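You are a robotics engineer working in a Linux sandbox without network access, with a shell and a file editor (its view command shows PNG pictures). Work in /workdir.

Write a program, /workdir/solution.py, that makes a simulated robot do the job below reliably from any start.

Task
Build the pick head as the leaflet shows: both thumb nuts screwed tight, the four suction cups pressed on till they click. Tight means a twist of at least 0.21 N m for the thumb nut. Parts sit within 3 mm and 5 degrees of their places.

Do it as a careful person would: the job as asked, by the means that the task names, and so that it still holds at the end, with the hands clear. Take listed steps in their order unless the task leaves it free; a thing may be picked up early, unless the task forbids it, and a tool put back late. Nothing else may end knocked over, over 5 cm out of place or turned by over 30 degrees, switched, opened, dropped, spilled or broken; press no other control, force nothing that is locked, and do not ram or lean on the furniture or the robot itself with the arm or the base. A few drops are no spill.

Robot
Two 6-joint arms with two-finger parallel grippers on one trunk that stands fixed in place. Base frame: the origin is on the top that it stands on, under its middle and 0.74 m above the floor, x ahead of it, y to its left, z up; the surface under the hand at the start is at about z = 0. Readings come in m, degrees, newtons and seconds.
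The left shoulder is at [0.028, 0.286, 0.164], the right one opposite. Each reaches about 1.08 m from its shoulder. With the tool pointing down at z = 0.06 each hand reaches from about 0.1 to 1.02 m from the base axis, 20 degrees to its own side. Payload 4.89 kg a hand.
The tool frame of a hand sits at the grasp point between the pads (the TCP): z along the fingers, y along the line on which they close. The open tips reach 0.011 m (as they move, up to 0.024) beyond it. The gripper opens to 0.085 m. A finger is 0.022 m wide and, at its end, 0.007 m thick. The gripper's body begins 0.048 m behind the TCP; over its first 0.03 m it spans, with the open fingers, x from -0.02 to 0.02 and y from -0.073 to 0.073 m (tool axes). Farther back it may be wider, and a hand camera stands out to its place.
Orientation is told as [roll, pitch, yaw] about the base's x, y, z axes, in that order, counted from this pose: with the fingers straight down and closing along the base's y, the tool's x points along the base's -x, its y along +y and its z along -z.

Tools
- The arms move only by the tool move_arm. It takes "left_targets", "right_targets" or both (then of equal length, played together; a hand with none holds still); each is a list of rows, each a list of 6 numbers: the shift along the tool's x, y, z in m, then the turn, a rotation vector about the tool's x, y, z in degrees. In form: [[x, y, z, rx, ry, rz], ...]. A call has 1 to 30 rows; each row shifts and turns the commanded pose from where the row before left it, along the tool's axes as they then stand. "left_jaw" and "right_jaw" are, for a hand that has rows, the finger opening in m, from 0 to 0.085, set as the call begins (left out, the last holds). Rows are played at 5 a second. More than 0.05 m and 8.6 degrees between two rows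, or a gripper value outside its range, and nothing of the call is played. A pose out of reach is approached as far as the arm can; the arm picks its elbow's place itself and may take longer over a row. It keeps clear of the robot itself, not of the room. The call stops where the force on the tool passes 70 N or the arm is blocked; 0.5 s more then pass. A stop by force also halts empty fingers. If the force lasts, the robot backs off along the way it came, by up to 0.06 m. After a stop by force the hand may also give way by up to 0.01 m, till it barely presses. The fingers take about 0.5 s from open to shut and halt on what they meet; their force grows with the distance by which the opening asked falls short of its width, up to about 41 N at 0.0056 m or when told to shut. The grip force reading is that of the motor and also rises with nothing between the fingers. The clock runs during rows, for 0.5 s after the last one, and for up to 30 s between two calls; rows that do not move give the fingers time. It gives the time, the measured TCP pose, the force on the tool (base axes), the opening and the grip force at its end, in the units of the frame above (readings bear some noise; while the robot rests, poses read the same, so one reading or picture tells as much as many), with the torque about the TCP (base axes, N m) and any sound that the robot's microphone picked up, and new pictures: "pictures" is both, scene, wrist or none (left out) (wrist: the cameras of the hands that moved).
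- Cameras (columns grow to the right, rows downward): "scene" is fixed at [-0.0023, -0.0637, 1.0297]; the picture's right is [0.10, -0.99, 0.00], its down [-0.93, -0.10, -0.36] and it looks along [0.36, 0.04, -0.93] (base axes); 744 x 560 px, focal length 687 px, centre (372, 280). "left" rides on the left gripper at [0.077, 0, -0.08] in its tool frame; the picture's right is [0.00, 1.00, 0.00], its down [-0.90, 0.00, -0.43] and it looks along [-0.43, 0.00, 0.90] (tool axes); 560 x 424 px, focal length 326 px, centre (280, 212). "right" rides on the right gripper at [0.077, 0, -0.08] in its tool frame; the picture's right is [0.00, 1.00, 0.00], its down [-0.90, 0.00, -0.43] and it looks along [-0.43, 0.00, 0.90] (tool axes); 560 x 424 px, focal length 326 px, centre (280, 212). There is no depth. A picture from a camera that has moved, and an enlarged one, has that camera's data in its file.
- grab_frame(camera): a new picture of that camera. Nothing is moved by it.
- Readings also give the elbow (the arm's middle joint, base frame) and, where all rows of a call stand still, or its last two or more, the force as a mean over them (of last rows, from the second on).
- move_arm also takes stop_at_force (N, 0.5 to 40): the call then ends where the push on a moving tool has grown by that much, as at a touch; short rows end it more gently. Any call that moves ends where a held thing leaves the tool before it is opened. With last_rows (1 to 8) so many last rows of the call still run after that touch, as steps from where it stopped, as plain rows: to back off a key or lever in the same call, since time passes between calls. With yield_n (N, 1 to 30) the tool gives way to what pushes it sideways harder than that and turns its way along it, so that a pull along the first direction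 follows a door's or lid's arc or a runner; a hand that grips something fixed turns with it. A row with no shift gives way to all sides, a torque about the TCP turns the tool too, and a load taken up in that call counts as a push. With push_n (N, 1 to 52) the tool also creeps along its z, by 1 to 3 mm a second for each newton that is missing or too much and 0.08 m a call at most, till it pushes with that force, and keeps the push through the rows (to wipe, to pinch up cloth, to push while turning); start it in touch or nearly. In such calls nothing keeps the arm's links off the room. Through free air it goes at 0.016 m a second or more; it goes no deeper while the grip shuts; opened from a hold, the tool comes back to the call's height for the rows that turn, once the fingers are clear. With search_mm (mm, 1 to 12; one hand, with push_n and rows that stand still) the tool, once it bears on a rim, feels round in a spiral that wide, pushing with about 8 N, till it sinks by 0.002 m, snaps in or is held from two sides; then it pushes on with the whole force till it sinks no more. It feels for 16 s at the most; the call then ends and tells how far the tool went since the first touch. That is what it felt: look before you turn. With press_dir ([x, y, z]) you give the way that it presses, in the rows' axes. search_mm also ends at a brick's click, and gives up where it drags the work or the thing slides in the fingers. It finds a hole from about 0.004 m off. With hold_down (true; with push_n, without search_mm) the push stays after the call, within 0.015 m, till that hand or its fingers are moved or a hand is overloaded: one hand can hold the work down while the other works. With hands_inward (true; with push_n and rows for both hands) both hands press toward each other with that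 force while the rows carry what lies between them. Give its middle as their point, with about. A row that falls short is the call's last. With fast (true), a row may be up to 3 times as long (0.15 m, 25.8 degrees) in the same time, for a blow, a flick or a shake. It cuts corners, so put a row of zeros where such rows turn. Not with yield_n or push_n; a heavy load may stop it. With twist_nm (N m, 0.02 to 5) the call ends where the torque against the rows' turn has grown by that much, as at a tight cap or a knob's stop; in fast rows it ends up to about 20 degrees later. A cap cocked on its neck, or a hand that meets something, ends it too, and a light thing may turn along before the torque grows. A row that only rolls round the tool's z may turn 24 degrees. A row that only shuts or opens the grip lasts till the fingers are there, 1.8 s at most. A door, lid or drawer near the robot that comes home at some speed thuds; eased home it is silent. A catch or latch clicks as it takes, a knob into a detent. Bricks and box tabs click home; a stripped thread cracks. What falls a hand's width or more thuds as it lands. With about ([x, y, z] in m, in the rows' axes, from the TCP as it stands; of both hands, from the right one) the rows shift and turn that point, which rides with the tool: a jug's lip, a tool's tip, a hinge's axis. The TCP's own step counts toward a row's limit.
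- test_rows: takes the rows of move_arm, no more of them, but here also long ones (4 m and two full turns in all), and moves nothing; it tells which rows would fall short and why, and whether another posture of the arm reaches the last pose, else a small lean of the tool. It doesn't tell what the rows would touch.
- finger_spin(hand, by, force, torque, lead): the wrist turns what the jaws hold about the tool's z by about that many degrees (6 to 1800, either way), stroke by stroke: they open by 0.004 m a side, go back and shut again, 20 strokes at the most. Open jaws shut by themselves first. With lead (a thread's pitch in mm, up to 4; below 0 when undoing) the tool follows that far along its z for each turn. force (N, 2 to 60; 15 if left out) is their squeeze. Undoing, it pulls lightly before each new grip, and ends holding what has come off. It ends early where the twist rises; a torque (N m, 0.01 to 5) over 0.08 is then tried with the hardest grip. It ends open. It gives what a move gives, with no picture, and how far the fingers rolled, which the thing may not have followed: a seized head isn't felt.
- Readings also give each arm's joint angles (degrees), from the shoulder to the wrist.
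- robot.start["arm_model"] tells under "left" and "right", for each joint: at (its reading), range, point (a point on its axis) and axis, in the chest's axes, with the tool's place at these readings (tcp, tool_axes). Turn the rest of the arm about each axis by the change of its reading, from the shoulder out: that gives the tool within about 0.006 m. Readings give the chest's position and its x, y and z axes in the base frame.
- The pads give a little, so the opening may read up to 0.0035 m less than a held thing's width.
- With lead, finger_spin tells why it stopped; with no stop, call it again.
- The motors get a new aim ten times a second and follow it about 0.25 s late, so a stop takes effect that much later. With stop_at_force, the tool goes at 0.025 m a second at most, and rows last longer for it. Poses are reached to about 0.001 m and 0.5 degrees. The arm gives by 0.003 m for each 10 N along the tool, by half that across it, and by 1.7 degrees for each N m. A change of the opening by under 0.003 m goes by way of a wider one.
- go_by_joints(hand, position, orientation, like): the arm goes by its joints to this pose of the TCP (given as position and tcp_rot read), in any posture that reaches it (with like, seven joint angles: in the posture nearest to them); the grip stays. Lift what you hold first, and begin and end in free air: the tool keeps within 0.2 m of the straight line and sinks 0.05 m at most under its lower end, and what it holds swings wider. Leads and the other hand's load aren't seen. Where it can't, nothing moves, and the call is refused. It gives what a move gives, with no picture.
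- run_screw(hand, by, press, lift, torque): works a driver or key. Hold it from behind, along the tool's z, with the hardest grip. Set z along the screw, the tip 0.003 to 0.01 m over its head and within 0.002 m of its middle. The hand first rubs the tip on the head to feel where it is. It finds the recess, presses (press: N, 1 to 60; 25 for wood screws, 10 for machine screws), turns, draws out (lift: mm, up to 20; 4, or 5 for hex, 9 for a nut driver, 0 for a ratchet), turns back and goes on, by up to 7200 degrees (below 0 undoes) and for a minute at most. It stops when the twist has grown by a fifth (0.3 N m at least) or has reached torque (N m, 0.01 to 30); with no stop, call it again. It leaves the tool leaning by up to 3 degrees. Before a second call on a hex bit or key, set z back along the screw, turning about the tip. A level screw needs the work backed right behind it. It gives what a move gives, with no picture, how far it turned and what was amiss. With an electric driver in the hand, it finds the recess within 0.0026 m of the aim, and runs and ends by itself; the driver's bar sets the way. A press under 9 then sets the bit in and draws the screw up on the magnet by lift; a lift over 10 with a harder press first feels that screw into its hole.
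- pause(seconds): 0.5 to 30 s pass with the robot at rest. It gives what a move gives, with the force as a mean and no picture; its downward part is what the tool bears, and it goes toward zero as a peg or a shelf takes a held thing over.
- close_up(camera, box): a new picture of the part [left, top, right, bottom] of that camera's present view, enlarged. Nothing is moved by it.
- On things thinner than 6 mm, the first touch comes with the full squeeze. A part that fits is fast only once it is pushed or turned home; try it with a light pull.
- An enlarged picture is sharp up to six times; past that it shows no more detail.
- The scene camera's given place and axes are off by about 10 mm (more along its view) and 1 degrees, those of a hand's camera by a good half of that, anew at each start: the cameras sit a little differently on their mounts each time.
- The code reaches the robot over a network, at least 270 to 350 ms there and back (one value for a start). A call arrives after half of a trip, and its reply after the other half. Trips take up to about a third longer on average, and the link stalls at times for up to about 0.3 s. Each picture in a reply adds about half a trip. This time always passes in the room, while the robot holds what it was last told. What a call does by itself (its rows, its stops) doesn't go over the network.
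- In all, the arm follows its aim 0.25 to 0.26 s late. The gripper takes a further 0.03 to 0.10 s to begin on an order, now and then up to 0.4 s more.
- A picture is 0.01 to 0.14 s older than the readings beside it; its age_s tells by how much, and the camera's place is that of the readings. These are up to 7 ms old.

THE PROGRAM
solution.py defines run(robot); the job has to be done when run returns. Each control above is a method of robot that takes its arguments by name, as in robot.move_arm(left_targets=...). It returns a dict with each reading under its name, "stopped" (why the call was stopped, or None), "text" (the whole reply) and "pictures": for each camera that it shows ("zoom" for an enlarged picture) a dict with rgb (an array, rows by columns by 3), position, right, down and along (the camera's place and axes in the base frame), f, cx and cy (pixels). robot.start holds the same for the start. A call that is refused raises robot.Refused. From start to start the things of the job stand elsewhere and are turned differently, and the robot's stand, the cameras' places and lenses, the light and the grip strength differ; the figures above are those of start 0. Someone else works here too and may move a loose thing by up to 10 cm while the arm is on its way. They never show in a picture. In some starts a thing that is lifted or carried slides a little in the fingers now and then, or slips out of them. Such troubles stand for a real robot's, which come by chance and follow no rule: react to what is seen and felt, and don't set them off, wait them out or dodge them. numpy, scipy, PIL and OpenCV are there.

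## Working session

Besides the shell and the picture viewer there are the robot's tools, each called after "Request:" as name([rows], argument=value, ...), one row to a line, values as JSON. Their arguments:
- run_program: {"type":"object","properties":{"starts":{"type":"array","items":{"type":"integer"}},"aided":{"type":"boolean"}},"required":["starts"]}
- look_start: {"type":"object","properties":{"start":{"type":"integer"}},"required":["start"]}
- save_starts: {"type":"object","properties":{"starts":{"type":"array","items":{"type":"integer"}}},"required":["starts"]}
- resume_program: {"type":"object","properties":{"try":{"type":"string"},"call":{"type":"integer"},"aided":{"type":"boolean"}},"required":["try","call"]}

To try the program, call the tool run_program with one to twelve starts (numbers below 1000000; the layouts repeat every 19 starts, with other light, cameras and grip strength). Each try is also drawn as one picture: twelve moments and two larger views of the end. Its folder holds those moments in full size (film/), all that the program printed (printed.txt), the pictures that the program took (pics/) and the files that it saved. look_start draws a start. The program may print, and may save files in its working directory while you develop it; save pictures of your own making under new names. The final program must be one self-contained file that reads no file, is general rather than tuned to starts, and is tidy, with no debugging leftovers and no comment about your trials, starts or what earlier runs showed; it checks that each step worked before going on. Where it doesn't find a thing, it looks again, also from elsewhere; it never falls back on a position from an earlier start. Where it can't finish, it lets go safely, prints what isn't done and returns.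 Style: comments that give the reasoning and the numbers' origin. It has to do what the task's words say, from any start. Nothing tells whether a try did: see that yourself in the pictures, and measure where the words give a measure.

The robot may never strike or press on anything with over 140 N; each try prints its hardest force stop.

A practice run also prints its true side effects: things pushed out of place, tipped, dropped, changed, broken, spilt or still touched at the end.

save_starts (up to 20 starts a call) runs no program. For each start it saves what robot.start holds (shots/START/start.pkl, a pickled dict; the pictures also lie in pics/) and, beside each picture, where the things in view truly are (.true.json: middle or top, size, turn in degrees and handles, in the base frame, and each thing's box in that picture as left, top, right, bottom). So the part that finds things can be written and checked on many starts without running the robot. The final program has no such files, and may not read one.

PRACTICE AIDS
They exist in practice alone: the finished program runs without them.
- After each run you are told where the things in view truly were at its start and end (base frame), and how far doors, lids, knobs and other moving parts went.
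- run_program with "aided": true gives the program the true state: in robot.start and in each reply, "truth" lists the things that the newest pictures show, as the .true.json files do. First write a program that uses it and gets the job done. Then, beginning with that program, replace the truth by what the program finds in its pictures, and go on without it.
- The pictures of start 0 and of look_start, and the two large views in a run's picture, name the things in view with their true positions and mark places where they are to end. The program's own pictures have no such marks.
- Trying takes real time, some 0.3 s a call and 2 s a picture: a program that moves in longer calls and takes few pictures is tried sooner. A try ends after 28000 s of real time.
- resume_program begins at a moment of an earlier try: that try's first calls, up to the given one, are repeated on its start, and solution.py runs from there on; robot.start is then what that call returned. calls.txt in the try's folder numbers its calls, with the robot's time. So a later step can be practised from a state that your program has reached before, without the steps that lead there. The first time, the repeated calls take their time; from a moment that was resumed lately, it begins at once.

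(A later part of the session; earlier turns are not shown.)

```bash
cd /workdir; cat src/50_bench.py src/60_hand.py
```

```text
# ------------------------------------------------------------------ the bench

class Ground:
    """A height map of whatever stands about besides the known things: leaflets, walls, others' work.

    It starts out full and is carved away: a point is free if some view saw bare bench behind it.
    """

    CELL, CORNER, SIZE = 0.004, np.array([-0.12, -1.0]), (230, 475)
    # The second last level lies just above the leaflets; the last one stands for walls.
    LEVELS = np.array([6, 12, 20, 30, 42, 56, 75, 100, 130, 165, 200, 240, 280, 9999]) * MM

    def __init__(self, shoulders):
        self.points = np.moveaxis(np.indices(self.SIZE), 0, -1) * self.CELL + self.CORNER
        x, y = np.moveaxis(self.points, -1, 0)
        self.height = np.where((x < 0.6) & (abs(y) < 0.5), *self.LEVELS[-2:])  # no wall comes nearer the robot
        # The robot hides its own feet, and nothing tall can stand where its shoulders swing.
        for radius, height in ((0.22, self.LEVELS[6]), (0.1, 0)):
            for shoulder in shoulders:
                self.height[np.hypot(x - shoulder[0], y - shoulder[1]) < radius] = height
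        self.height[np.hypot(x, y) < 0.075] = 0
        self.measure()

    def carve(self, views, known):
        for view in views:
            bare = cv2.morphologyEx(np.uint8(abs(view.tint()) < 0.15), cv2.MORPH_OPEN, np.ones((3, 3)))
            cover = view.cover(known, 0.002)  # a known thing hides only what is lower than itself
            floor = np.where(view.clear, np.where(np.isnan(cover), np.where(bare, 0, np.inf), cover), np.inf)
            for level in self.LEVELS[:-1]:
                cells = np.nonzero(self.height > level)
                points = np.c_[self.points[cells], np.full(len(cells[0]), level)]
                free = sample(floor, view.project(points), np.inf) <= level
                self.height[cells[0][free], cells[1][free]] = level
        self.erase(known)

    def erase(self, known):
        own = np.zeros(self.SIZE, np.uint8)
        for thing in known:
            for solid in thing.corners(0.005):
                cells = np.rint((solid[:, :2] - self.CORNER) / self.CELL).astype(np.int32)
                cv2.fillConvexPoly(own, cv2.convexHull(cells[:, ::-1].copy()), 1)
        self.height[own > 0] = 0
        self.measure()

    def measure(self):
        """For each level, how far aside the nearest cell lies that is higher."""
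        # Views from the front can't carve the air before a leaflet's face. The leaflets lean back by
        # 28 degrees and all else is low, so short of the walls a slope of 20 degrees bounds the heights.
        row = np.arange(self.SIZE[0])[:, None]
        behind = (row - np.maximum.accumulate(row * (self.height <= self.LEVELS[0]))) * self.CELL
        bound = np.maximum(behind / math.tan(math.radians(20)), self.LEVELS[6])
        height = np.where(self.height < self.LEVELS[-1], np.minimum(self.height, bound), self.height)
        cells = [cv2.distanceTransform(np.uint8(height <= level), cv2.DIST_L2, 5) for level in self.LEVELS[:-1]]
        self.aside = (np.clip(cells, 0.5, 100) - 0.5) * self.CELL
        # A wall may run along either side, also behind the shoulders, where the elbows swing and no camera
        # sees. It is taken to stand where the bare bench ends, less 15 mm for the elbow's coarse model.
        bare = self.points[0, (self.height <= self.LEVELS[0]).sum(0) > 8, 1]
        self.sides = bare.min() + 0.015, bare.max() - 0.015

    def aside_of(self, points):
        i, j = np.clip(np.rint((points[:, :2] - self.CORNER) / self.CELL).astype(int), 0, np.subtract(self.SIZE, 1)).T
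        return self.aside[:, i, j]

    def distance(self, points):
        above = np.maximum(points[:, 2] - self.LEVELS[1:, None], 0)
        return np.min([np.sqrt((self.aside_of(points) ** 2 + above ** 2).min(0)), points[:, 2],
                       points[:, 1] - self.sides[0], self.sides[1] - points[:, 1]], axis=0)


class Bench:
    """All that is known about the workplace."""

    def __init__(self, shoulders):
        self.ground = Ground(shoulders)
        self.body = None
        self.fixtures = []  # rack, peg board and plate rest
        self.loose = []  # the job's parts that lie about
        self.fitted = []  # the parts on the body, posed in its frame

    def assembly(self):
        if self.body is None:
            return []
        return [self.body, *(Thing(part.shape, self.body.pose @ part.pose) for part in self.fitted)]

    def things(self, but=None):
        return [thing for thing in self.assembly() + self.fixtures + self.loose if thing is not but]

    def free_seats(self, step):
        """The step's places that are still empty, as poses in the body's frame."""
        taken = [part.pose[0, 3] for part in self.fitted if part.shape is step.shape]
        return [frame(place=(x * MM, 0, step.home)) for x in step.places if x * MM not in taken]

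    def record(self, part):
        """Notes a part that was just seen: as fitted if it sits in a free seat, else as loose."""
        for seat in self.free_seats(STEP_OF[part.shape]):
            off = self.body.local(part.pose[:3, 3]) - seat[:3, 3]
            # A little tighter than the task's 3 mm and 5 degrees; no part can sit too deep.
            if math.hypot(*off[:2]) < 0.0025 and -0.005 < off[2] < 0.002 and angle(part.axis, UP) < 4:
                self.fitted.append(Thing(part.shape, seat))
                return
        # It is nothing new if it lies within a known part of its kind, or is a stud, which looks like a stem.
        alike = [thing for thing in self.things() if thing.shape is part.shape] + [self.body] * (part.shape is STEM)
        if all(thing.distance(part.middle) > 0 for thing in alike):
            self.loose.append(part)

    def is_on_body(self, part):
        x, y, z = abs(self.body.local(part.middle))
        return x < 0.115 and y < 0.025 and z > BODY.deck - 0.01

    def missing(self, shapes):
        """Those kinds of which not all parts are accounted for."""
        known = [part.shape for part in self.loose + self.fitted]
        return [shape for shape in shapes if known.count(shape) < len(STEP_OF[shape].places)]

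    def floors(self, shape, place):
        """The heights at which an upright part may stand near there: on the bench, or on or sunk in a tray."""
        heights = {0.0}
        for tray in [self.body, *self.fixtures]:
            if tray.distance(np.r_[place[:2], tray.shape.deck / 2]) < 0.02:
                heights |= {tray.shape.deck, max(tray.shape.deck - shape.shoulder, 0)}
        return sorted(heights)

    def room(self, spots):
        """How far the nearest thing is from each of these spots on the bench."""
        return np.min([self.ground.aside_of(spots)[0], *(thing.distance(spots) for thing in self.things())], axis=0)

    def gap(self, spheres, but=None):
        """The least gap between (each of a stack of) sets of spheres and all that is on the bench; exact if small."""
        centres, radii = spheres[..., :3].reshape(-1, 3), spheres[..., 3].ravel()
        gaps = self.ground.distance(centres) - radii
        low = np.flatnonzero(centres[:, 2] - radii < 0.115)  # no known thing is over 0.09 m high
        x, y, reach = centres[low, 0], centres[low, 1], radii[low] + 0.02
        for thing in self.things(but):
            middle = thing.middle
            near = low[np.maximum(abs(x - middle[0]), abs(y - middle[1])) < reach + thing.shape.radius]
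            if len(near):
                gaps[near] = np.minimum(gaps[near], thing.distance(centres[near]) - radii[near])
        return gaps.reshape(spheres.shape[:-1]).min(-1)
# -------------------------------------------------------------------- moving

# Raised high, with the shoulder swung back so that the other hand can reach in under it.
PARKED = np.radians([35, -5, 22, 60, 90, 0])
SELF_GAP = 0.035  # the arm's controller balks at some postures with less room than this
ROW_SHIFT, ROW_TURN = 0.045, math.radians(7.8)  # a little under the limits for one row
STILL = 2  # rows of rest before a picture, which may be 0.14 s old
TOUCH = 6  # newtons: ten times the force reading's noise


def straight(start, goal, stride=ROW_SHIFT):
    step = difference(goal, start)
    count = math.ceil(max(np.linalg.norm(step[:3]) / stride, np.linalg.norm(step[3:]) / ROW_TURN, 1))
    return [nudged(start, step * (i + 1) / count) for i in range(count)]


def crowding(own_gap):
    """The cost of a posture with so little room to the robot itself: 15 at 30 mm, 60 at 20 mm."""
    return 60 * (np.maximum(SELF_GAP + 0.005 - own_gap, 0) / 0.02) ** 2


def travel_time(a, b):
    return (abs(a - b) * [3, 2.5, 2, 1.5, 1.5, 1.5]).max(-1)


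class Hand:
    """One arm with its gripper and camera. While it works, the other one is parked."""

    def __init__(self, name, robot, readings, bench):
        self.name, self.robot, self.readings, self.bench = name, robot, readings, bench
        self.linkage = Linkage(name, robot.start)
        self.parked_spheres = self.linkage.all_spheres(PARKED, WIDE_OPEN)
        self.other = None
        self.mount, self.bench_tint = CAMERA, 0.0
        self.aim, self.aim_age = self.pose, 1
        self.perch = self.aim[2, 3]  # the height at which its last free travel ended
        self.load, self.width = None, 0.0  # the held part, posed in the tool frame, and its width between the pads
        self.clicked = False
        self.mishaps = []  # postures from which something went wrong, each with the cost of trying it again

    def reading(self, name):
        return self.readings[f"{self.name}_{name}"]

    @property
    def pose(self):
        return frame(tool_axes(*self.reading("tcp_rot")), self.reading("position"))

    @property
    def joints(self):
        return np.radians(np.delete(self.reading("joint angles"), 2))

    @property
    def opening(self):
        return self.reading("opening")

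    @property
    def is_parked(self):
        return abs(self.joints - PARKED).max() < 0.05

    @property
    def held(self):
        return Thing(self.load.shape, self.pose @ self.load.pose)

    @property
    def overhead(self):
        """The way out after coming down to something."""
        return shifted(self.aim, max(self.perch - self.aim[2, 3], 0) * UP)

    @property
    def has_grip(self):
        """Whether the opening suits the part's width; the pads give by up to 3.5 mm."""
        return -0.0045 < self.opening - self.width < 0.002

    def spheres(self):
        spheres = self.linkage.all_spheres(self.joints, round(self.opening, 3))
        return np.vstack([spheres, carry_spheres(self.held.pose, self.load.shape.spheres)]) if self.load else spheres

    def heed(self, reply, aim=None):
        """Takes in a reply. Rows count from the commanded pose, which can't be read; as each move
        ends about 0.5 mm off at random, it is estimated by a running mean."""
        self.readings.update(reply)
        self.clicked |= bool(re.search("heard:.*(snap|click)", reply["text"]))
        self.aim_age = 0 if aim is None else self.aim_age + 1
        if aim is None:
            self.aim = self.pose
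        else:
            self.aim = nudged(aim, difference(self.pose, aim) / min(self.aim_age, 3))
        return reply

    def play(self, poses, jaw=None, rest=0, **options):
        """Runs through the poses and stays for some rows; the reply's "stopped" tells if it didn't."""
        steps = [np.linalg.inv(before) @ after for before, after in itertools.pairwise([self.aim, *poses])]
        rows = [np.r_[step[:3, 3], np.degrees(rotvec(step[:3, :3]))].tolist() for step in steps] + [[0] * 6] * rest
        if jaw is not None:
            options[f"{self.name}_jaw"] = float(jaw)
        for i in range(0, len(rows), 30):
            reply = self.robot.move_arm(**{f"{self.name}_targets": rows[i:i + 30]}, **options)
            if "out of reach" in reply["text"]:
                self.heed(reply)
                self.mishaps.append((self.joints, 40))
                raise OutOfReach(f"the {self.name} arm fell short")
            if reply["stopped"] or "push_n" in options:
                return self.heed(reply)
        return self.heed(reply, poses[-1] if len(poses) else self.aim)

    def move(self, goal, jaw=None, rest=0):
        """In a straight line, through what should be free air."""
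        self.run_through(straight(self.aim, goal), jaw, rest)

    def run_through(self, poses, jaw=None, rest=0):
        if stopped := self.play(poses, jaw, rest)["stopped"]:
            raise Setback(f"the {self.name} arm stopped: {stopped}")

    def feel(self, goal, force=TOUCH):
        """Creeps toward the goal; tells whether it touched something on the way."""
        return bool(self.play(straight(self.aim, goal, 0.004), stop_at_force=force)["stopped"])

    def press(self, force, **options):
        """Presses straight down, however the tool leans."""
        self.play([], rest=3, push_n=force, press_dir=(-self.aim[2, :3]).tolist(), **options)

    def set_jaw(self, jaw):
        self.play([], jaw, rest=1)

    def let_go(self, jaw=None):
        self.load = None
        self.set_jaw(jaw or min(self.opening + 0.008, WIDE_OPEN))
        self.move(self.overhead)

    def gaps(self, q, jaw, gripper=True):
        """For a stack of postures: the room to the robot itself, and to all else (with or without the gripper)."""
        root, fore, wrist = self.linkage.spheres(q)
        tool = hand_spheres(round(jaw, 3))
        if self.load is not None:
            tool = np.vstack([tool, carry_spheres(self.load.pose, self.load.shape.spheres)])
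        tool = carry_spheres(self.linkage.forward(q), tool)
        to_other = sphere_gap(np.concatenate([root, fore, wrist, tool], -2), self.other.parked_spheres)
        to_bench = self.bench.gap(np.concatenate([fore, wrist, *[tool] * gripper], -2))
        return np.minimum(self.linkage.own_gap(q, round(jaw, 3)), to_other), to_bench

    def rows_between(self, a, b):
        """Postures on the straight way through joint space, each within one row of the last."""
        count = 1
        while True:
            q = np.linspace(a, b, count + 1)
            poses = self.linkage.forward(q)
            shift = np.linalg.norm(np.diff(poses[:, :3, 3], axis=0), axis=1).max()
            twist = Rotation.from_matrix(poses[1:, :3, :3] @ np.swapaxes(poses[:-1, :3, :3], 1, 2)).magnitude().max()
            excess = max(shift / ROW_SHIFT, twist / ROW_TURN, abs(q[1] - q[0]).max() / 0.3)
            if excess <= 1:
                return q[1:]
            count = math.ceil(count * excess)

    def ways(self, ends):
        """Yields postures to go by between two. Low ways come first: what slips out falls less far."""
        poses = self.linkage.forward(ends)
        in_front = frame(FINGERS_DOWN, (0.36, -0.15 * self.linkage.side, 0))  # where the hand can roll freely
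        for detour, height in itertools.product((False, True), (0, 0.1, 0.14, 0.2, 0.27, 0.34, 0.42)):
            stops = np.array([poses[0], *[in_front] * 2 * detour, poses[1]])
            stops[:, 2, 3] = np.maximum(stops[:, 2, 3], height)
            q, able = self.linkage.inverse(stops, spare=0)
            q[:, 5] = ends[:, 5].repeat(1 + detour)
            yield q[able]
        # Out of a tight corner, no plain way may lead; then clear postures round both ends are tried at random.
        q = ends + np.random.default_rng(0).normal(0, 0.3, (400, 2, 6))
        own_gap, gap = self.gaps(q, WIDE_OPEN)
        clear = (own_gap > SELF_GAP) & (gap > 0.02) & self.linkage.inverse(self.linkage.forward(q))[1]
        yield from itertools.islice(zip(q[clear[:, 0], 0], q[clear[:, 1], 1]), 60)

    def route(self, goal, jaw):
        """A clear way to the goal posture, failing that a narrow one, or None."""
        ends, narrow = np.array([self.joints, goal]), []
        own_room, end_room = self.gaps(ends, jaw)
        own_room = min(SELF_GAP, own_room.min() - 0.003)
        for way in self.ways(ends):
            corners = itertools.pairwise([ends[0], *way, goal])
            path = np.vstack([self.rows_between(a, b) for a, b in corners if abs(a - b).max() > 1e-4] or [goal])
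            own_gap, gap = self.gaps(path, jaw)
            # 15 mm of room are wanted, but near an end that has less, only a steady gain on the way aside.
            away = self.linkage.forward(path)[:, None, :2, 3] - self.linkage.forward(ends)[:, :2, 3]
            enough = (end_room - 0.002 + 0.1 * np.linalg.norm(away, axis=-1)).min(1)
            lack = max(own_room - own_gap.min(), 0.015 - gap.min(where=gap < enough, initial=1))
            if lack <= 0:
                return path
            if lack < 0.01:
                narrow.append((lack, path))
        return min(narrow, key=first)[1] if narrow else None

    def follow(self, path, jaw=None, rest=0):
        try:
            self.run_through(self.linkage.forward(path), jaw, rest)
        finally:
            self.perch = self.aim[2, 3]

    def travel(self, goal, jaw=None, rest=0):
        self.other.park()
        q, able = self.linkage.inverse(goal, spare=0.01)
        path = self.route(q, max(self.opening, jaw or 0)) if able else None
        if path is None:
            self.mishaps.append((q, 25))
            raise OutOfReach(f"there is no clear way for the {self.name} arm")
        self.follow(path, jaw, rest)

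    def park(self):
        if not self.is_parked:
            path = self.route(PARKED, self.opening)
            if path is None:
                raise OutOfReach(f"there is no clear way to park the {self.name} arm")
            self.follow(path)

    def effort(self, q):
        """Roughly the seconds that it takes to get to each posture, parking the other arm included."""
        return travel_time(q, self.joints) + 5 * (not self.other.is_parked)

    def wariness(self, q):
        """An added cost for postures like those from which something went wrong. The roll matters least."""
        return sum(cost * np.exp(-(abs(q - bad)[..., :5].max(-1) / 0.4) ** 2) * (1 - np.sin((q - bad)[..., 5]) ** 2 / 2)
                   for bad, cost in self.mishaps)

    def picture(self, picture):
        return View(self, self.pose, cv2.GaussianBlur(picture["rgb"], (0, 0), 0.7), picture["f"],
                    np.array([picture["cx"], picture["cy"]]) - 0.5,
                    np.vstack([self.spheres(), self.other.spheres(), MAST]))

    def look(self):
        reply = self.robot.grab_frame(camera=self.name)
        view = self.picture(reply["pictures"][self.name])
        # The bench's blue fills most of a view; its tint differs from camera to camera.
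        blues = blueness(view.rgb)[view.clear]
        blues = blues[(blues > 0.15) & (blues < 0.75)]
        if len(blues) > 0.25 * view.clear.size:
            self.bench_tint = float(np.median(blues))
        return view

    def zoom(self, view, point, radius):
        """An enlargement of the present view round a point. Past six times it would gain nothing."""
        size = np.array(view.rgb.shape[1::-1])
        half = size / 2 * np.clip(2 * radius / view.grain(point) / size[1], 1 / 6, 1)
        middle = np.clip(view.project(point), half, size - half)
        box_ = np.rint(np.r_[middle - half, middle + half]).astype(int).tolist()
        return self.picture(self.robot.close_up(camera=self.name, box=box_)["pictures"]["zoom"])

    def measure_load(self, view):
        """Corrects how the held part sits in the fingers, where it may have slid.

        One camera judges distance poorly, so a bolder guess has to fit clearly better: the part has
        kept its place, or slid the way its weight pulls, or shifted and turned anyhow between the pads.
        """
        held, tool, shape = self.held, self.pose, self.load.shape
        zoom = [replace(self.zoom(view, held.middle, shape.radius + 0.012), robot=np.empty((0, 4)))]
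        half, tip = self.width / 2 + 0.0063, tip_reach(self.width)
        fingers = [Thing(FINGER, tool @ frame(place=(0, y, tip))) for y in (-half, half)]
        level = unit(np.cross(tool[:3, 1], UP))
        axes = np.c_[level, tool[:3, 1], np.cross(level, tool[:3, 1])]
        tilted = [posed(shape, held.middle, turn(axes[:, 1], tilt) @ held.pose[:3, :3])
                  for tilt in span(24, math.degrees(min(0.07, 0.0025 / shape.radius)))]
        finder = Finder(shape, zoom, held.middle, shape.radius + 0.012, fingers)
        kept = likeness(fit(held, zoom, spread(0.00015, 0.3), fingers, (0.5, 0.25)), zoom, fingers), held
        slid = finder.among([held], shifts((0, 0, 0.012), axes), spread((0.00015, 0.0003, 0.003), 0.3, axes))
        turned = finder.among(tilted, shifts((0.01, 0, 0.012), axes), spread((0.002, 0.0003, 0.003), (0.3, 4, 0.3), axes))
        options = [kept, *((like - doubt, seen) for (like, seen), doubt in ((slid, 0.08), (turned, 0.16)) if like > FAINT)]
        self.load.pose = np.linalg.inv(tool) @ max(options, key=first)[1].pose


def look_at(hands, target, distance, slant=25, unlike=()):
    """Takes a view of the target from about that distance and slant, with one of the hands.

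    It picks the handiest place with a free line of sight, turned away from the views in `unlike`.
    """
    options = []
    choices = grid((1, 1.3, 1.7), {slant, 0, 25, 45}, range(0, 360, 15))
    axes = np.array([tool_axes(0, 25.5 - s, yaw) for _, s, yaw in choices])
    eyes = target - distance * choices[:, :1] * (axes @ CAMERA[:3, 2])
    poses = np.array([frame(a, eye - a @ CAMERA[:3, 3]) for a, eye in zip(axes, eyes)])
    drawback = 20 * (choices[:, 0] - 1) + 0.2 * abs(choices[:, 1] - slant)
    for view in unlike:
        apart = Rotation.from_matrix(axes @ view.tool[:3, :3].T).magnitude()
        drawback += 20 * np.maximum(0, 1 - apart / math.radians(90))
    for hand in hands:
        q, able = hand.linkage.inverse(poses)
        cost = drawback + hand.effort(q) + hand.wariness(q)
        options += [(cost[i], hand, q[i], eyes[i]) for i in np.flatnonzero(able)]
    for _, hand, q, eye in sorted(options, key=first):
        sight = chain(target + 0.03 * unit(eye - target), eye, 0.0, 24)
        robot = np.vstack([*hand.linkage.spheres(q), hand.other.parked_spheres, MAST])
        own_gap, gap = hand.gaps(q[None], WIDE_OPEN)
        if own_gap[0] < SELF_GAP or gap[0] < 0.02 or sphere_gap(sight, robot) < 0.01:
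            continue
        try:
            hand.travel(hand.linkage.forward(q), None if hand.load else WIDE_OPEN, STILL)
        except OutOfReach:
            continue
        return hand.look()
    raise OutOfReach("there is no place to look from")
```

```bash
cd /workdir; cat src/70_survey.py src/80_plan.py
```

```text
# ------------------------------------------------------------------ the survey

FAR, NEAR = 0.42, 0.21  # viewing distances: with the fingers above the leaflets, and for exact work
TRAYS = (RACK, BOARD, BODY)  # parts may lie on these


def signs(view, shapes, known):
    """How much each pixel suggests one of these parts (0 to 1), or NaN where it can't tell."""
    trays = [thing for thing in known if thing.shape in TRAYS]
    parts = [thing for thing in known if thing.shape in SMALL]
    body = [thing for thing in known if thing.shape is BODY]  # its fittings and studs have the parts' colours
    heights = view.cover(body, 0.003)
    hidden = (~view.clear | ~np.isnan(view.cover(parts, 0.003)) | (heights > BODY.deck + MM)
              | (heights > 0) & np.isnan(view.cover(body, 0, decks=True)))
    if STEM not in shapes:
        sign = view.hue(shapes[0]) > 1
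    else:
        # A stem mirrors its surroundings. On the bench it is a little greyer than that and slim ...
        width = round(0.013 / (view.eye[2] / view.focal)) * 2 + 1
        sign = (-view.tint() / 0.25).clip(0, 1)
        bulk = cv2.morphologyEx(np.uint8(sign > 0.5), cv2.MORPH_OPEN, disc(width))
        sign[(cv2.dilate(bulk, disc(9)) > 0) | ~np.isnan(view.cover(known, 0.003))] = np.nan
        # ... and on top of a larger thing it is darker or lighter than that.
        for tray in trays:
            top = ~np.isnan(view.cover([tray], -0.003, decks=True)) & ~hidden
            if top.any():
                light = np.log(view.rgb[top, 1] + 4.0)
                sign[top] = (abs(light - np.median(light)) / 0.7).clip(0, 0.6)
    return np.where(hidden, np.float32(np.nan), sign)


def hunches(views, shapes, known, area):
    """How strongly the views agree on signs of such a part, and where; the likeliest first."""
    cell = 0.003
    places = np.stack(np.meshgrid(np.arange(*area[:2], cell), np.arange(*area[2:], cell),
                                  np.array([8, 18, 28, 40, 52, 64]) * MM), -1).astype(np.float32)
    votes, count = np.zeros((2, *places.shape[:-1]), np.float32)
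    for view in views:
        sign = sample(signs(view, shapes, known), view.project(places), np.nan)
        votes += np.nan_to_num(sign)
        count += ~np.isnan(sign)
    votes = ndimage.gaussian_filter(votes / (count + 0.5) * (count > 1), (1.2, 1.2, 0))
    for thing in known:
        if thing.shape in TRAYS:
            votes[thing.distance(places - 0.005 * UP) < -0.001] = 0
    peaks = (votes == ndimage.maximum_filter(votes, (7, 7, 11))) & (votes > (0.3 if STEM in shapes else 0.45))
    return sorted(zip(votes[peaks], places[peaks].astype(float)), key=first, reverse=True)


def best_views(views, point, count):
    """The sharpest few views of a point, from different directions."""
    chosen = []
    for view in sorted((view for view in views if view.shows(point)), key=lambda view: math.dist(view.eye, point)):
        if all(angle(view.eye - point, other.eye - point) > 10 for other in chosen):
            chosen.append(view)
    return chosen[:count]


class Lookout:
    """Finds things with the hand cameras and keeps the bench's record true."""

    def __init__(self, hands, bench):
        self.hands, self.bench = hands, bench
        self.doubted = []  # places that needed a closer look

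    def doubts_at(self, place):
        return sum(math.dist(place, other) < 0.02 for other in self.doubted)

    def survey(self):
        bench, matches = self.bench, []
        bench.body = self.find_body()
        self.calibrate(FAR, matches)
        views = [match.view for match in matches]
        bench.ground.carve(views, bench.things())
        views += self.sweep(self.area(), views)
        self.calibrate(NEAR, matches)
        for shape in (RACK, BOARD):
            tray = find_flat(shape, views, self.area())
            if confirm(tray, best_views(views, tray.middle, 5), bench.things()):
                bench.fixtures.append(tray)
        self.spot_plate(views, self.area())
        bench.fixtures += [Thing(REST, shifted(plate.pose, -REST.height * UP))
                           for plate in bench.loose if plate.pose[2, 3] > REST.height / 2]
        bench.ground.carve(views, bench.things())
        self.spot_parts(views, self.area())

    def area(self):
        """Where the job's things may be: in front of the robot, on both sides of the body."""
        y = self.bench.body.middle[1]
        return 0.0, 0.6, y - 0.47, y + 0.47

    def sight_body(self, view, x, y, reach):
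        """The body as this one view shows it, which may come from an uncalibrated camera; or None."""
        body = find_flat(BODY, [view], (x - reach, x + reach, y - reach, y + reach))
        body = fit(body, [view], spread(0.01, (1, 1, 5)))
        if body.pose[1, 0] < 0:
            body.pose = body.pose @ frame(turn(UP, 180))
        return body if likeness(body, [view]) > SURE else None

    def find_body(self):
        for x, y in itertools.product((0.3, 0.4, 0.2), (-0.1, -0.35, 0.15, 0.4)):
            with contextlib.suppress(Setback):
                if seen := self.sight_body(look_at(self.hands, np.array([x, y, 0]), FAR, slant=0), x, y, 0.35):
                    heading = unit(seen.pose[:3, 0] * [1, 1, 0])
                    return Thing(BODY, frame(np.c_[heading, np.cross(UP, heading), UP], seen.middle * [1, 1, 0]))
        raise GiveUp("the body is nowhere to be seen")

    def calibrate(self, distance, matches):
        """Learns where each camera sits on its hand from two more views of the body; adds to the matches.

        Turning the hand tells a shifted camera from a shifted body; near and far views together
        tell a shifted camera from a turned one.
        """
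        body = self.bench.body
        for hand in sorted(self.hands, key=lambda hand: hand.is_parked):
            wanted, tried = len(matches) + 2, []
            for _ in range(5):
                with contextlib.suppress(Setback):
                    tried.append(view := look_at([hand], body.middle, distance, unlike=tried))
                    if seen := self.sight_body(view, *body.middle[:2], 0.15):
                        matches.append(Match(view, seen, view.marks(seen, [seen]), 2))
                if len(matches) == wanted:
                    break
            else:
                raise GiveUp(f"the {hand.name} camera can't be calibrated")
        for _ in range(2):
            solve(body, matches, body.pose, STANDING, self.hands)
            matches[:] = [Match(match.view, body, match.view.marks(body, [body]), 2) for match in matches]

    def sweep(self, area, views=(), slant=0):
        """Yields new views until each spot in the area has been seen twice, or can't be seen."""
        x, y = np.meshgrid(np.arange(*area[:2], 0.02), np.arange(*area[2:], 0.02))
        spots, views = np.dstack([x, y, 0 * x]), list(views)
        wanted = np.full(x.shape, 2.0)
        for foot, radius in [(hand.linkage.base, 0.1) for hand in self.hands] + [((0, 0), 0.08)]:
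            wanted[np.hypot(x - foot[0], y - foot[1]) < radius] = 0
        for view in views:
            wanted -= view.shows(spots) & (view.grain(spots) < 1.5 * MM)
        while (ndimage.uniform_filter(wanted.clip(0, 1), 3) > 0.6).any():
            at = min(self.hands, key=lambda hand: hand.is_parked).pose[:3, 3]
            urge = (ndimage.gaussian_filter(wanted.clip(0), 4, mode="constant") * (wanted > 0)
                    / (0.2 + np.hypot(x - at[0], y - at[1]) ** 2))
            target = spots[np.unravel_index(urge.argmax(), x.shape)]
            wanted -= np.linalg.norm(spots - target, axis=-1) < 0.05
            tried = [view for view in views if math.dist(view.eye[:2], target[:2]) < 0.08]
            with contextlib.suppress(Setback):
                views.append(look_at(self.hands, target, FAR, slant, tried))
                wanted -= views[-1].shows(spots) & (views[-1].grain(spots) < 1.5 * MM)
                self.bench.ground.carve(views[-1:], self.bench.things())
                yield views[-1]

    def spot_plate(self, views, area):
        """Finds the plate if it is missing: on its rest, on the bench, or, if it fell, askew on something."""
        bench, options = self.bench, []
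        for floor in (REST.height, 0, RACK.deck, STEP_OF[PLATE].home, 0.072) if bench.missing([PLATE]) else ():
            plate = find_flat(PLATE, views, area, floor)
            near = best_views(views, plate.middle, 5)
            options.append(likeliest([fit(plate, near, tie, bench.things()) for tie in (STANDING, spread(0.01, 5))],
                                     near, bench.things()))
            if options[-1][0] > 0.8:
                break
        like, plate = max(options, key=first, default=(0, None))
        if like > SURE:
            bench.record(plate)

    def spot_parts(self, views, area):
        """Finds the missing small parts: first those that stand upright, then the odd ones from close by."""
        bench, doubts = self.bench, []

        def wanted(place, shapes):
            explained = any(part.distance(place) < 0.008 for part in bench.loose)
            return [] if explained else bench.missing(shapes)

        for shapes in filter(bench.missing, KINDS):
            for vote, place in hunches(views, shapes, bench.things(), area)[:14]:
                if not wanted(place, shapes):
                    continue
                near = best_views(views, place, 4)
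                like, part = max((Finder(shape, near, place, 0.07, bench.things()).upright(bench.floors(shape, place))
                                  for shape in bench.missing(shapes)), key=first)
                # Upright brass shows well; on its edge, a nut half resembles an upright one.
                if like > (0.7 if part.shape in KINDS[0] else SURE) and not self.doubts_at(part.middle):
                    bench.record(part)
                else:
                    doubts.append((vote + like - 0.3 * self.doubts_at(place), place, shapes, [part] * int(like > SURE)))
        doubts.sort(key=first, reverse=True)
        for shapes in KINDS:
            for _, place, _, likely in [doubt for doubt in doubts if doubt[2] is shapes][:5]:
                if wanted(place, shapes):
                    with contextlib.suppress(OutOfReach):
                        self.examine(place, bench.missing(shapes), likely)
        bench.ground.carve(views, bench.things())

    def examine(self, place, shapes, likely=()):
        """Looks closely for one of these parts there, from two sides; if one half shows, from two more."""
        views, self.doubted = [], [*self.doubted, place]
        for _ in range(2):
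            zooms = []
            for _ in range(2):
                views.append(look_at(self.hands, place, NEAR, slant=30, unlike=views))
                zooms.append(views[-1].hand.zoom(views[-1], place, max(0.06, shapes[0].radius)))
            like, part = self.identify(zooms, place, shapes, likely)
            if not 0.4 < like <= SURE:
                break
            place = part.middle
        if like > SURE:
            self.doubted[-1] = part.middle
            self.bench.record(part)
        self.bench.ground.carve(views, self.bench.things())

    def identify(self, zooms, place, shapes, likely):
        """What lies at the place, and its likeness. The less likely an attitude, the better it has to fit."""
        known, options = self.bench.things(), []
        finders = [Finder(shape, zooms, place, 0.07, known) for shape in shapes if shape in SMALL]
        for part in likely:
            seen = fit(part, zooms, spread(0.002, 2), known)
            options.append((likeness(seen, zooms, known) + SURE - FAINT, seen))
        for finder in finders:
            like, seen = finder.at_rest(self.bench.floors(finder.shape, place), 0.028)
            tipped = settle_askew(seen, zooms, known, 6)
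            options += [(like, seen), (likeness(tipped, zooms, known) - 0.1, tipped)]
        if max(options, key=first)[0] <= SURE:
            # It may lean on a thing near by, anywhere up to that thing's top.
            top = max([0, *(thing.corners()[..., 2].max() for thing in known if thing.distance(place) < 0.02)])
            floors = [z for z in np.arange(0, top + MM, 0.012) if -0.06 < z - place[2] < 0.015]
            options += [finder.askew(floors or [0]) for finder in finders]
        return max(options, key=first)

    def recheck(self, part, view):
        """Corrects the poses of a part and its neighbours from close by; forgets the part if it isn't there."""
        bench, others = self.bench, self.bench.things(but=part)
        zoom = [view.hand.zoom(view, part.middle, part.shape.radius + 0.012)]
        there = confirm(part, zoom, others) and (likeness(part, zoom, others) > SURE or self.doubts_at(part.middle))
        if part.shape in SMALL:  # from afar, some look much the same however they rest
            finder = Finder(part.shape, zoom, part.middle, part.shape.radius + 0.012, others)
            like, seen = finder.at_rest([part.corners()[..., 2].min()], 0.008)
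            if like > max(SURE, likeness(part, zoom, others) + 0.1):
                part.pose, there = seen.pose, True
        for other in bench.loose:
            if other is not part and other.distance(part.middle) < 0.05:
                confirm(other, [view], bench.things(but=other))
        if not there:
            bench.loose.remove(part)
            self.doubted.append(part.middle)
        return there

    def review(self, place):
        """After a setback: looks round that place, forgets the parts that are gone and finds missing ones."""
        bench, views = self.bench, []
        place = np.r_[place[:2], 0.02]
        area = (place[0] - 0.2, place[0] + 0.2, place[1] - 0.2, place[1] + 0.2)
        for _ in range(3):
            with contextlib.suppress(OutOfReach):
                views.append(look_at(self.hands, place, 0.3, unlike=views))
        if bench.body.distance(place) < 0.1 and not self.track_body(views):
            self.refind_body()
        bench.loose = [part for part in bench.loose
                       if part.distance(place) > 0.05 or confirm(part, views, bench.things(but=part))]
        if views:
            self.spot_plate(views, area)
            self.spot_parts(views, area)

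    def search_all(self, slant):
        views = list(self.sweep(self.area(), slant=slant))
        self.spot_plate(views, self.area())
        self.spot_parts(views, self.area())

    def track_body(self, views, others=()):
        """The body isn't fastened, so its pose is refreshed whenever it is in sight; tells if it was."""
        # Seen end-on, the body's own edges say little about its place lengthwise, but its bushes' rims do.
        body = Thing(copy.copy(BODY), self.bench.body.pose)
        rims = [ring(10.8, 45, part.pose[0, 3] / MM) for part in self.bench.fitted if part.shape is BUSH]
        body.shape.marks = np.vstack([BODY.marks, *rims])
        seen = confirm(body, views, [*self.bench.things(), *others])
        self.bench.body.pose = body.pose
        return seen

    def refind_body(self):
        """Finds the body after it was moved, keeping which of its ends is which."""
        body, views = self.bench.body, []
        hands = [hand for hand in self.hands if hand.load] or self.hands
        x, y, _ = body.middle
        for ahead in (0, 0.1, -0.1, 0):  # a held plate covers the middle of each view
            with contextlib.suppress(OutOfReach):
                views.append(look_at(hands, body.middle + ahead * X, 0.36, unlike=views))
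                seen = find_flat(BODY, views, (x - 0.25, x + 0.25, y - 0.25, y + 0.25))
                if len(views) > 1 and confirm(seen, views, [seen]):
                    body.pose = seen.pose @ frame(turn(UP, 180 * (seen.pose[:3, 0] @ body.pose[:3, 0] < 0)))
                    return
        raise Setback("the body isn't to be seen")


# ------------------------------------------------------------- choosing grips
# Flaws and efforts are weighed against each other as seconds of detour that it is worth to avoid them.

HOVER = 0.065  # the hand looks and travels this far above a grip: clear of a standing stem
MOST_LEAN, LEAN_FLAW = 62, 0.15  # degrees from the vertical, and the flaw for each
CLEAR = 0.0012  # the least gap at the fingers: the errors of seeing and of moving together
MARGINS = ((0.0, 12), (0.0015, 4), (0.004, 0))  # room to spare round the fingers, and its flaw


@dataclass
class Grip:
    """A way to hold a part between the pads."""
    pose: np.ndarray  # the tool's, in the part's frame
    width: float
    flaw: float


@dataclass
class Stance:
    """A tool pose that a hand can come down to from above."""
    hand: Hand
    pose: np.ndarray
    jaw: float
    flaw: float
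    cost: float  # the flaw and the effort
    grip: Grip = None

    @property
    def hover(self):
        return shifted(self.pose, HOVER * UP)


def grips_round(point, width, turns):
    """Tool poses round a point of a part, and their flaws: the tips reach past it, and the pads may be aside."""
    depth, aside = grid((10, 7, 5, 3, 2, 1, 0, -1, -2), (0, -2, 2, -4, 4, -6.5, 6.5, -9, 9)).T
    offsets = np.c_[aside * MM, 0 * aside, tip_reach(width) - depth * MM]
    poses = [frame(axes, point - axes @ offset) for axes in np.array(turns) @ FINGERS_DOWN for offset in offsets]
    return np.array(poses), np.tile(abs(aside) + (10 - depth) / 2, len(turns))


def on_pads(poses, width, points, margin):
    x, _, z = np.moveaxis(carry(np.linalg.inv(poses), points), -1, 0)
    return (abs(x) < PAD_HALF_WIDTH + margin) & (z < tip_reach(width) + margin)


@functools.cache
def grips(shape):
    found = []
    for rank, (bottom, top, width) in enumerate(np.array(STEP_OF[shape].bands) * MM):
        band = np.linspace(bottom, top, 25)[:, None] * UP
        poses, flaws = grips_round(band.mean(0), width, [turn(Y, tilt) for tilt in range(-165, 181, 15)])
        share = on_pads(poses, width, band, -MM).mean(1)
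        # Where the part is wider than the band, as at the stem's collar, the pads must keep off it.
        wider = [(x * math.sqrt(radius ** 2 - width ** 2 / 4), 0, z) for *_, radius, low, high in shape.solids
                 if radius > width / 2 + MM for z in (low, high) for x in span(1, 0.25)]
        good = (share * (top - bottom) > 0.003) & ~on_pads(poses, width, np.reshape(wider, (-1, 3)), 0.0015).any(1)
        found += [Grip(poses[i], width, flaws[i] + 15 * (1 - share[i]) + 10 * rank) for i in np.flatnonzero(good)]
    if shape is not PLATE:  # what has rolled against something can still be taken by its ends, if a little askew
        turns = [turn(X, side + nod) @ turn(UP, yaw) for side, nod, yaw in grid((-90, 90), span(10, 10), span(10, 10))]
        poses, flaws = grips_round(shape.height / 2 * UP, shape.height, turns)
        flaws += 10 + 20 * np.hypot(*poses[:, :2, 1].T)
        good = on_pads(poses, shape.height, [0 * UP, shape.height * UP], -0.5 * MM).all(1)
        found += [Grip(poses[i], shape.height, flaws[i]) for i in np.flatnonzero(good)]
    return found


def spun(shape, poses):
    """All poses in which the part looks as it does in these. For a lying one, some have a level y axis."""
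    spins = np.array([frame(turn(UP, yaw)) for yaw in range(0, 360, 180 if shape is PLATE else 15)])
    level = []
    for pose in poses:
        x, y, _ = axis = pose[:3, 2]
        if shape is not PLATE and angle(axis, UP) > 3:
            pose = frame(turn(UP, math.degrees(math.atan2(y, x))) @ turn(Y, angle(axis, UP)), pose[:3, 3])
        level.append(pose @ spins)
    return np.vstack(level)


def lean_flaw(heights, tip):
    """From the third rows of tool poses; infinite if the tool leans too far or digs a pad's corner into the bench."""
    x, _, z, tcp = np.moveaxis(heights, -1, 0)
    lean = np.degrees(np.arccos(np.clip(-z, -1, 1)))
    return np.where((lean < MOST_LEAN) & (tcp + tip * z - PAD_HALF_WIDTH * abs(x) > CLEAR), LEAN_FLAW * lean, np.inf)


def rate_fingers(bench, poses, width, but):
    """For each tool pose: its flaw (infinite if the gripper has no room there) and the opening to come with."""
    lean = lean_flaw(poses[:, 2], tip_reach(width))
    flaw, jaw = np.full((2, len(poses)), np.inf)
    todo = np.flatnonzero(np.isfinite(lean))
    for margin, margin_flaw in MARGINS:
        # The margin widens each sphere but not downward. The second height is for what overhangs the tips.
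        for height in (0, 0.015):
            if len(todo):
                spheres = carry_spheres(poses[todo], grip_spheres(width, jaw_for(width, margin)))
                todo = todo[bench.gap(spheres + [0, 0, height + margin, margin], but) > CLEAR]
        flaw[todo], jaw[todo] = margin_flaw, jaw_for(width, margin)
    return flaw + lean, jaw


def rate_arm(hand, poses, width, flaw):
    """Adds the arm's flaws in coming down to these tool poses; also returns its postures above them."""
    q, able = hand.linkage.inverse(np.array([poses, shifted(poses, HOVER * UP)]))
    flaw = np.where(able.all(0), flaw + hand.wariness(q[0]), np.inf)
    todo = np.flatnonzero(np.isfinite(flaw))
    if len(todo):
        own_gap, hover_gap = hand.gaps(q[1, todo], WIDE_OPEN)
        low_gap, arm_gap = hand.gaps(q[0, todo], jaw_for(width, 0.004), gripper=False)
        own_gap = np.minimum(own_gap, low_gap)
        flaw[todo] += np.where((own_gap > 0.005) & (hover_gap > 0) & (arm_gap > 0.008), crowding(own_gap), np.inf)
    return flaw, q[1]


def pick_stances(hands, part, targets):
    """Yields stances for picking the part up with a grip that also serves to put it at one of the targets.

    The most promising grips come first, and it ends when the rest can't be much better.
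    """
    bench, options = hands[0].bench, grips(part.shape)
    sources, goals = spun(part.shape, [part.pose]), spun(part.shape, targets)
    poses, tips = np.array([grip.pose for grip in options]), np.array([tip_reach(grip.width) for grip in options])
    bounds = [grip.flaw for grip in options] + sum(
        lean_flaw(np.unique(ends[:, 2].round(4), axis=0) @ poses, tips[:, None]).min(1) for ends in (sources, goals))
    least = np.inf
    while bounds.min() + 3 < least:
        grip = options[bounds.argmin()]
        # Grips of the same tilt are much alike: for the fingers within 2.4 mm, for the arm within 10 mm.
        apart = abs(poses - grip.pose).max((1, 2))
        bounds[apart < 0.0024] = np.inf
        at_source, jaw = rate_fingers(bench, sources @ grip.pose, grip.width, part)
        if grip.flaw + at_source.min() >= least:
            continue
        picks = [(hand, *rate_arm(hand, sources @ grip.pose, grip.width, at_source)) for hand in hands]
        picks = [pick for pick in picks if np.isfinite(pick[1].min())]
        if not picks:
            bounds[apart < 0.01] = np.inf
            continue
        at_goal, _ = rate_fingers(bench, goals @ grip.pose, grip.width, part)
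        for hand, pick_flaw, pick_q in picks:
            place_flaw, place_q = rate_arm(hand, goals @ grip.pose, grip.width, at_goal)
            flaw = grip.flaw + pick_flaw[:, None] + place_flaw
            cost = flaw + hand.effort(pick_q)[:, None] + travel_time(pick_q[:, None], place_q)
            i, j = np.unravel_index(cost.argmin(), cost.shape)
            if np.isfinite(cost[i, j]):
                least = min(least, flaw[i, j])
                yield Stance(hand, sources[i] @ grip.pose, jaw[i], flaw[i, j], cost[i, j], grip)


def plan_pick(hands, part, targets):
    return min(itertools.islice(pick_stances(hands, part, targets), 40), key=lambda stance: stance.cost, default=None)


def plan_place(hand, targets):
    """The best stance for putting the held part at one of the targets; or None."""
    poses = spun(hand.load.shape, targets) @ np.linalg.inv(hand.load.pose)
    flaw, jaw = rate_fingers(hand.bench, poses, hand.width, None)
    flaw, q = rate_arm(hand, poses, hand.width, flaw)
    cost = flaw + hand.effort(q)
    i = cost.argmin()
    return Stance(hand, poses[i], jaw[i], flaw[i], cost[i]) if np.isfinite(cost[i]) else None


def resting_places(hands, shape, near):
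    """Yields sets of poses in which to set a part down in the open for a better grip.

    Each comes with the flaws to be expected on the way on from there, in rising order.
    """
    bench, lie = hands[0].bench, STEP_OF[shape].lie
    if shape is PLATE:
        yield from ((15, [shifted(rest.pose, REST.height * UP)]) for rest in bench.fixtures if rest.shape is REST)
        return
    # A leaning hand needs a wide berth, also from the robot's own mast and shoulders.
    spots = grid(np.arange(0.2, 0.52, 0.02), span(0.4, 0.02), [0.0])
    room = bench.room(spots) - shape.radius
    cost = np.linalg.norm(spots - near, axis=1) + abs(spots[:, 1]) - 10 * np.minimum(room, 0.05)
    chosen = []
    for i in np.argsort(cost):
        if room[i] > 0.015 and len(chosen) < 9 and all(math.dist(spots[i], other) > 0.07 for other in chosen):
            chosen.append(spots[i])
    if not chosen:
        return
    if shape is not STEM:  # its foot is too small to stand it on
        yield 15, [frame(place=spot) for spot in chosen]
    # Let go 2 mm early, a lying part leaves more room for the pads' corners. To stand it up,
    # a hand will have to come from its top end at about 45 degrees, with the camera above or below.
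    lying = np.array([resting(shape, spot + 0.002 * UP, yaw, lie).pose for spot in chosen for yaw in range(0, 360, 30)])
    leaning = frame(turn(Y, 45 - lie) @ FINGERS_DOWN, shape.height / 2 * UP)
    tools = np.vstack([lying @ leaning @ frame(turn(UP, roll), -0.03 * UP) for roll in (0, 180)])
    flaw, _ = rate_fingers(bench, tools, 2 * shape.girth, None)
    flaw = np.reshape([rate_arm(hand, tools, 2 * shape.girth, flaw)[0] for hand in hands], (-1, len(lying))).min(0)
    for onward, handy in ((50, flaw < 12), (70, flaw < 30), (120, flaw >= 30)):
        if handy.any():
            yield onward, list(lying[handy])
    if shape is not STEM:
        yield 120, [resting(shape, spot, 0, 180).pose for spot in chosen]
```

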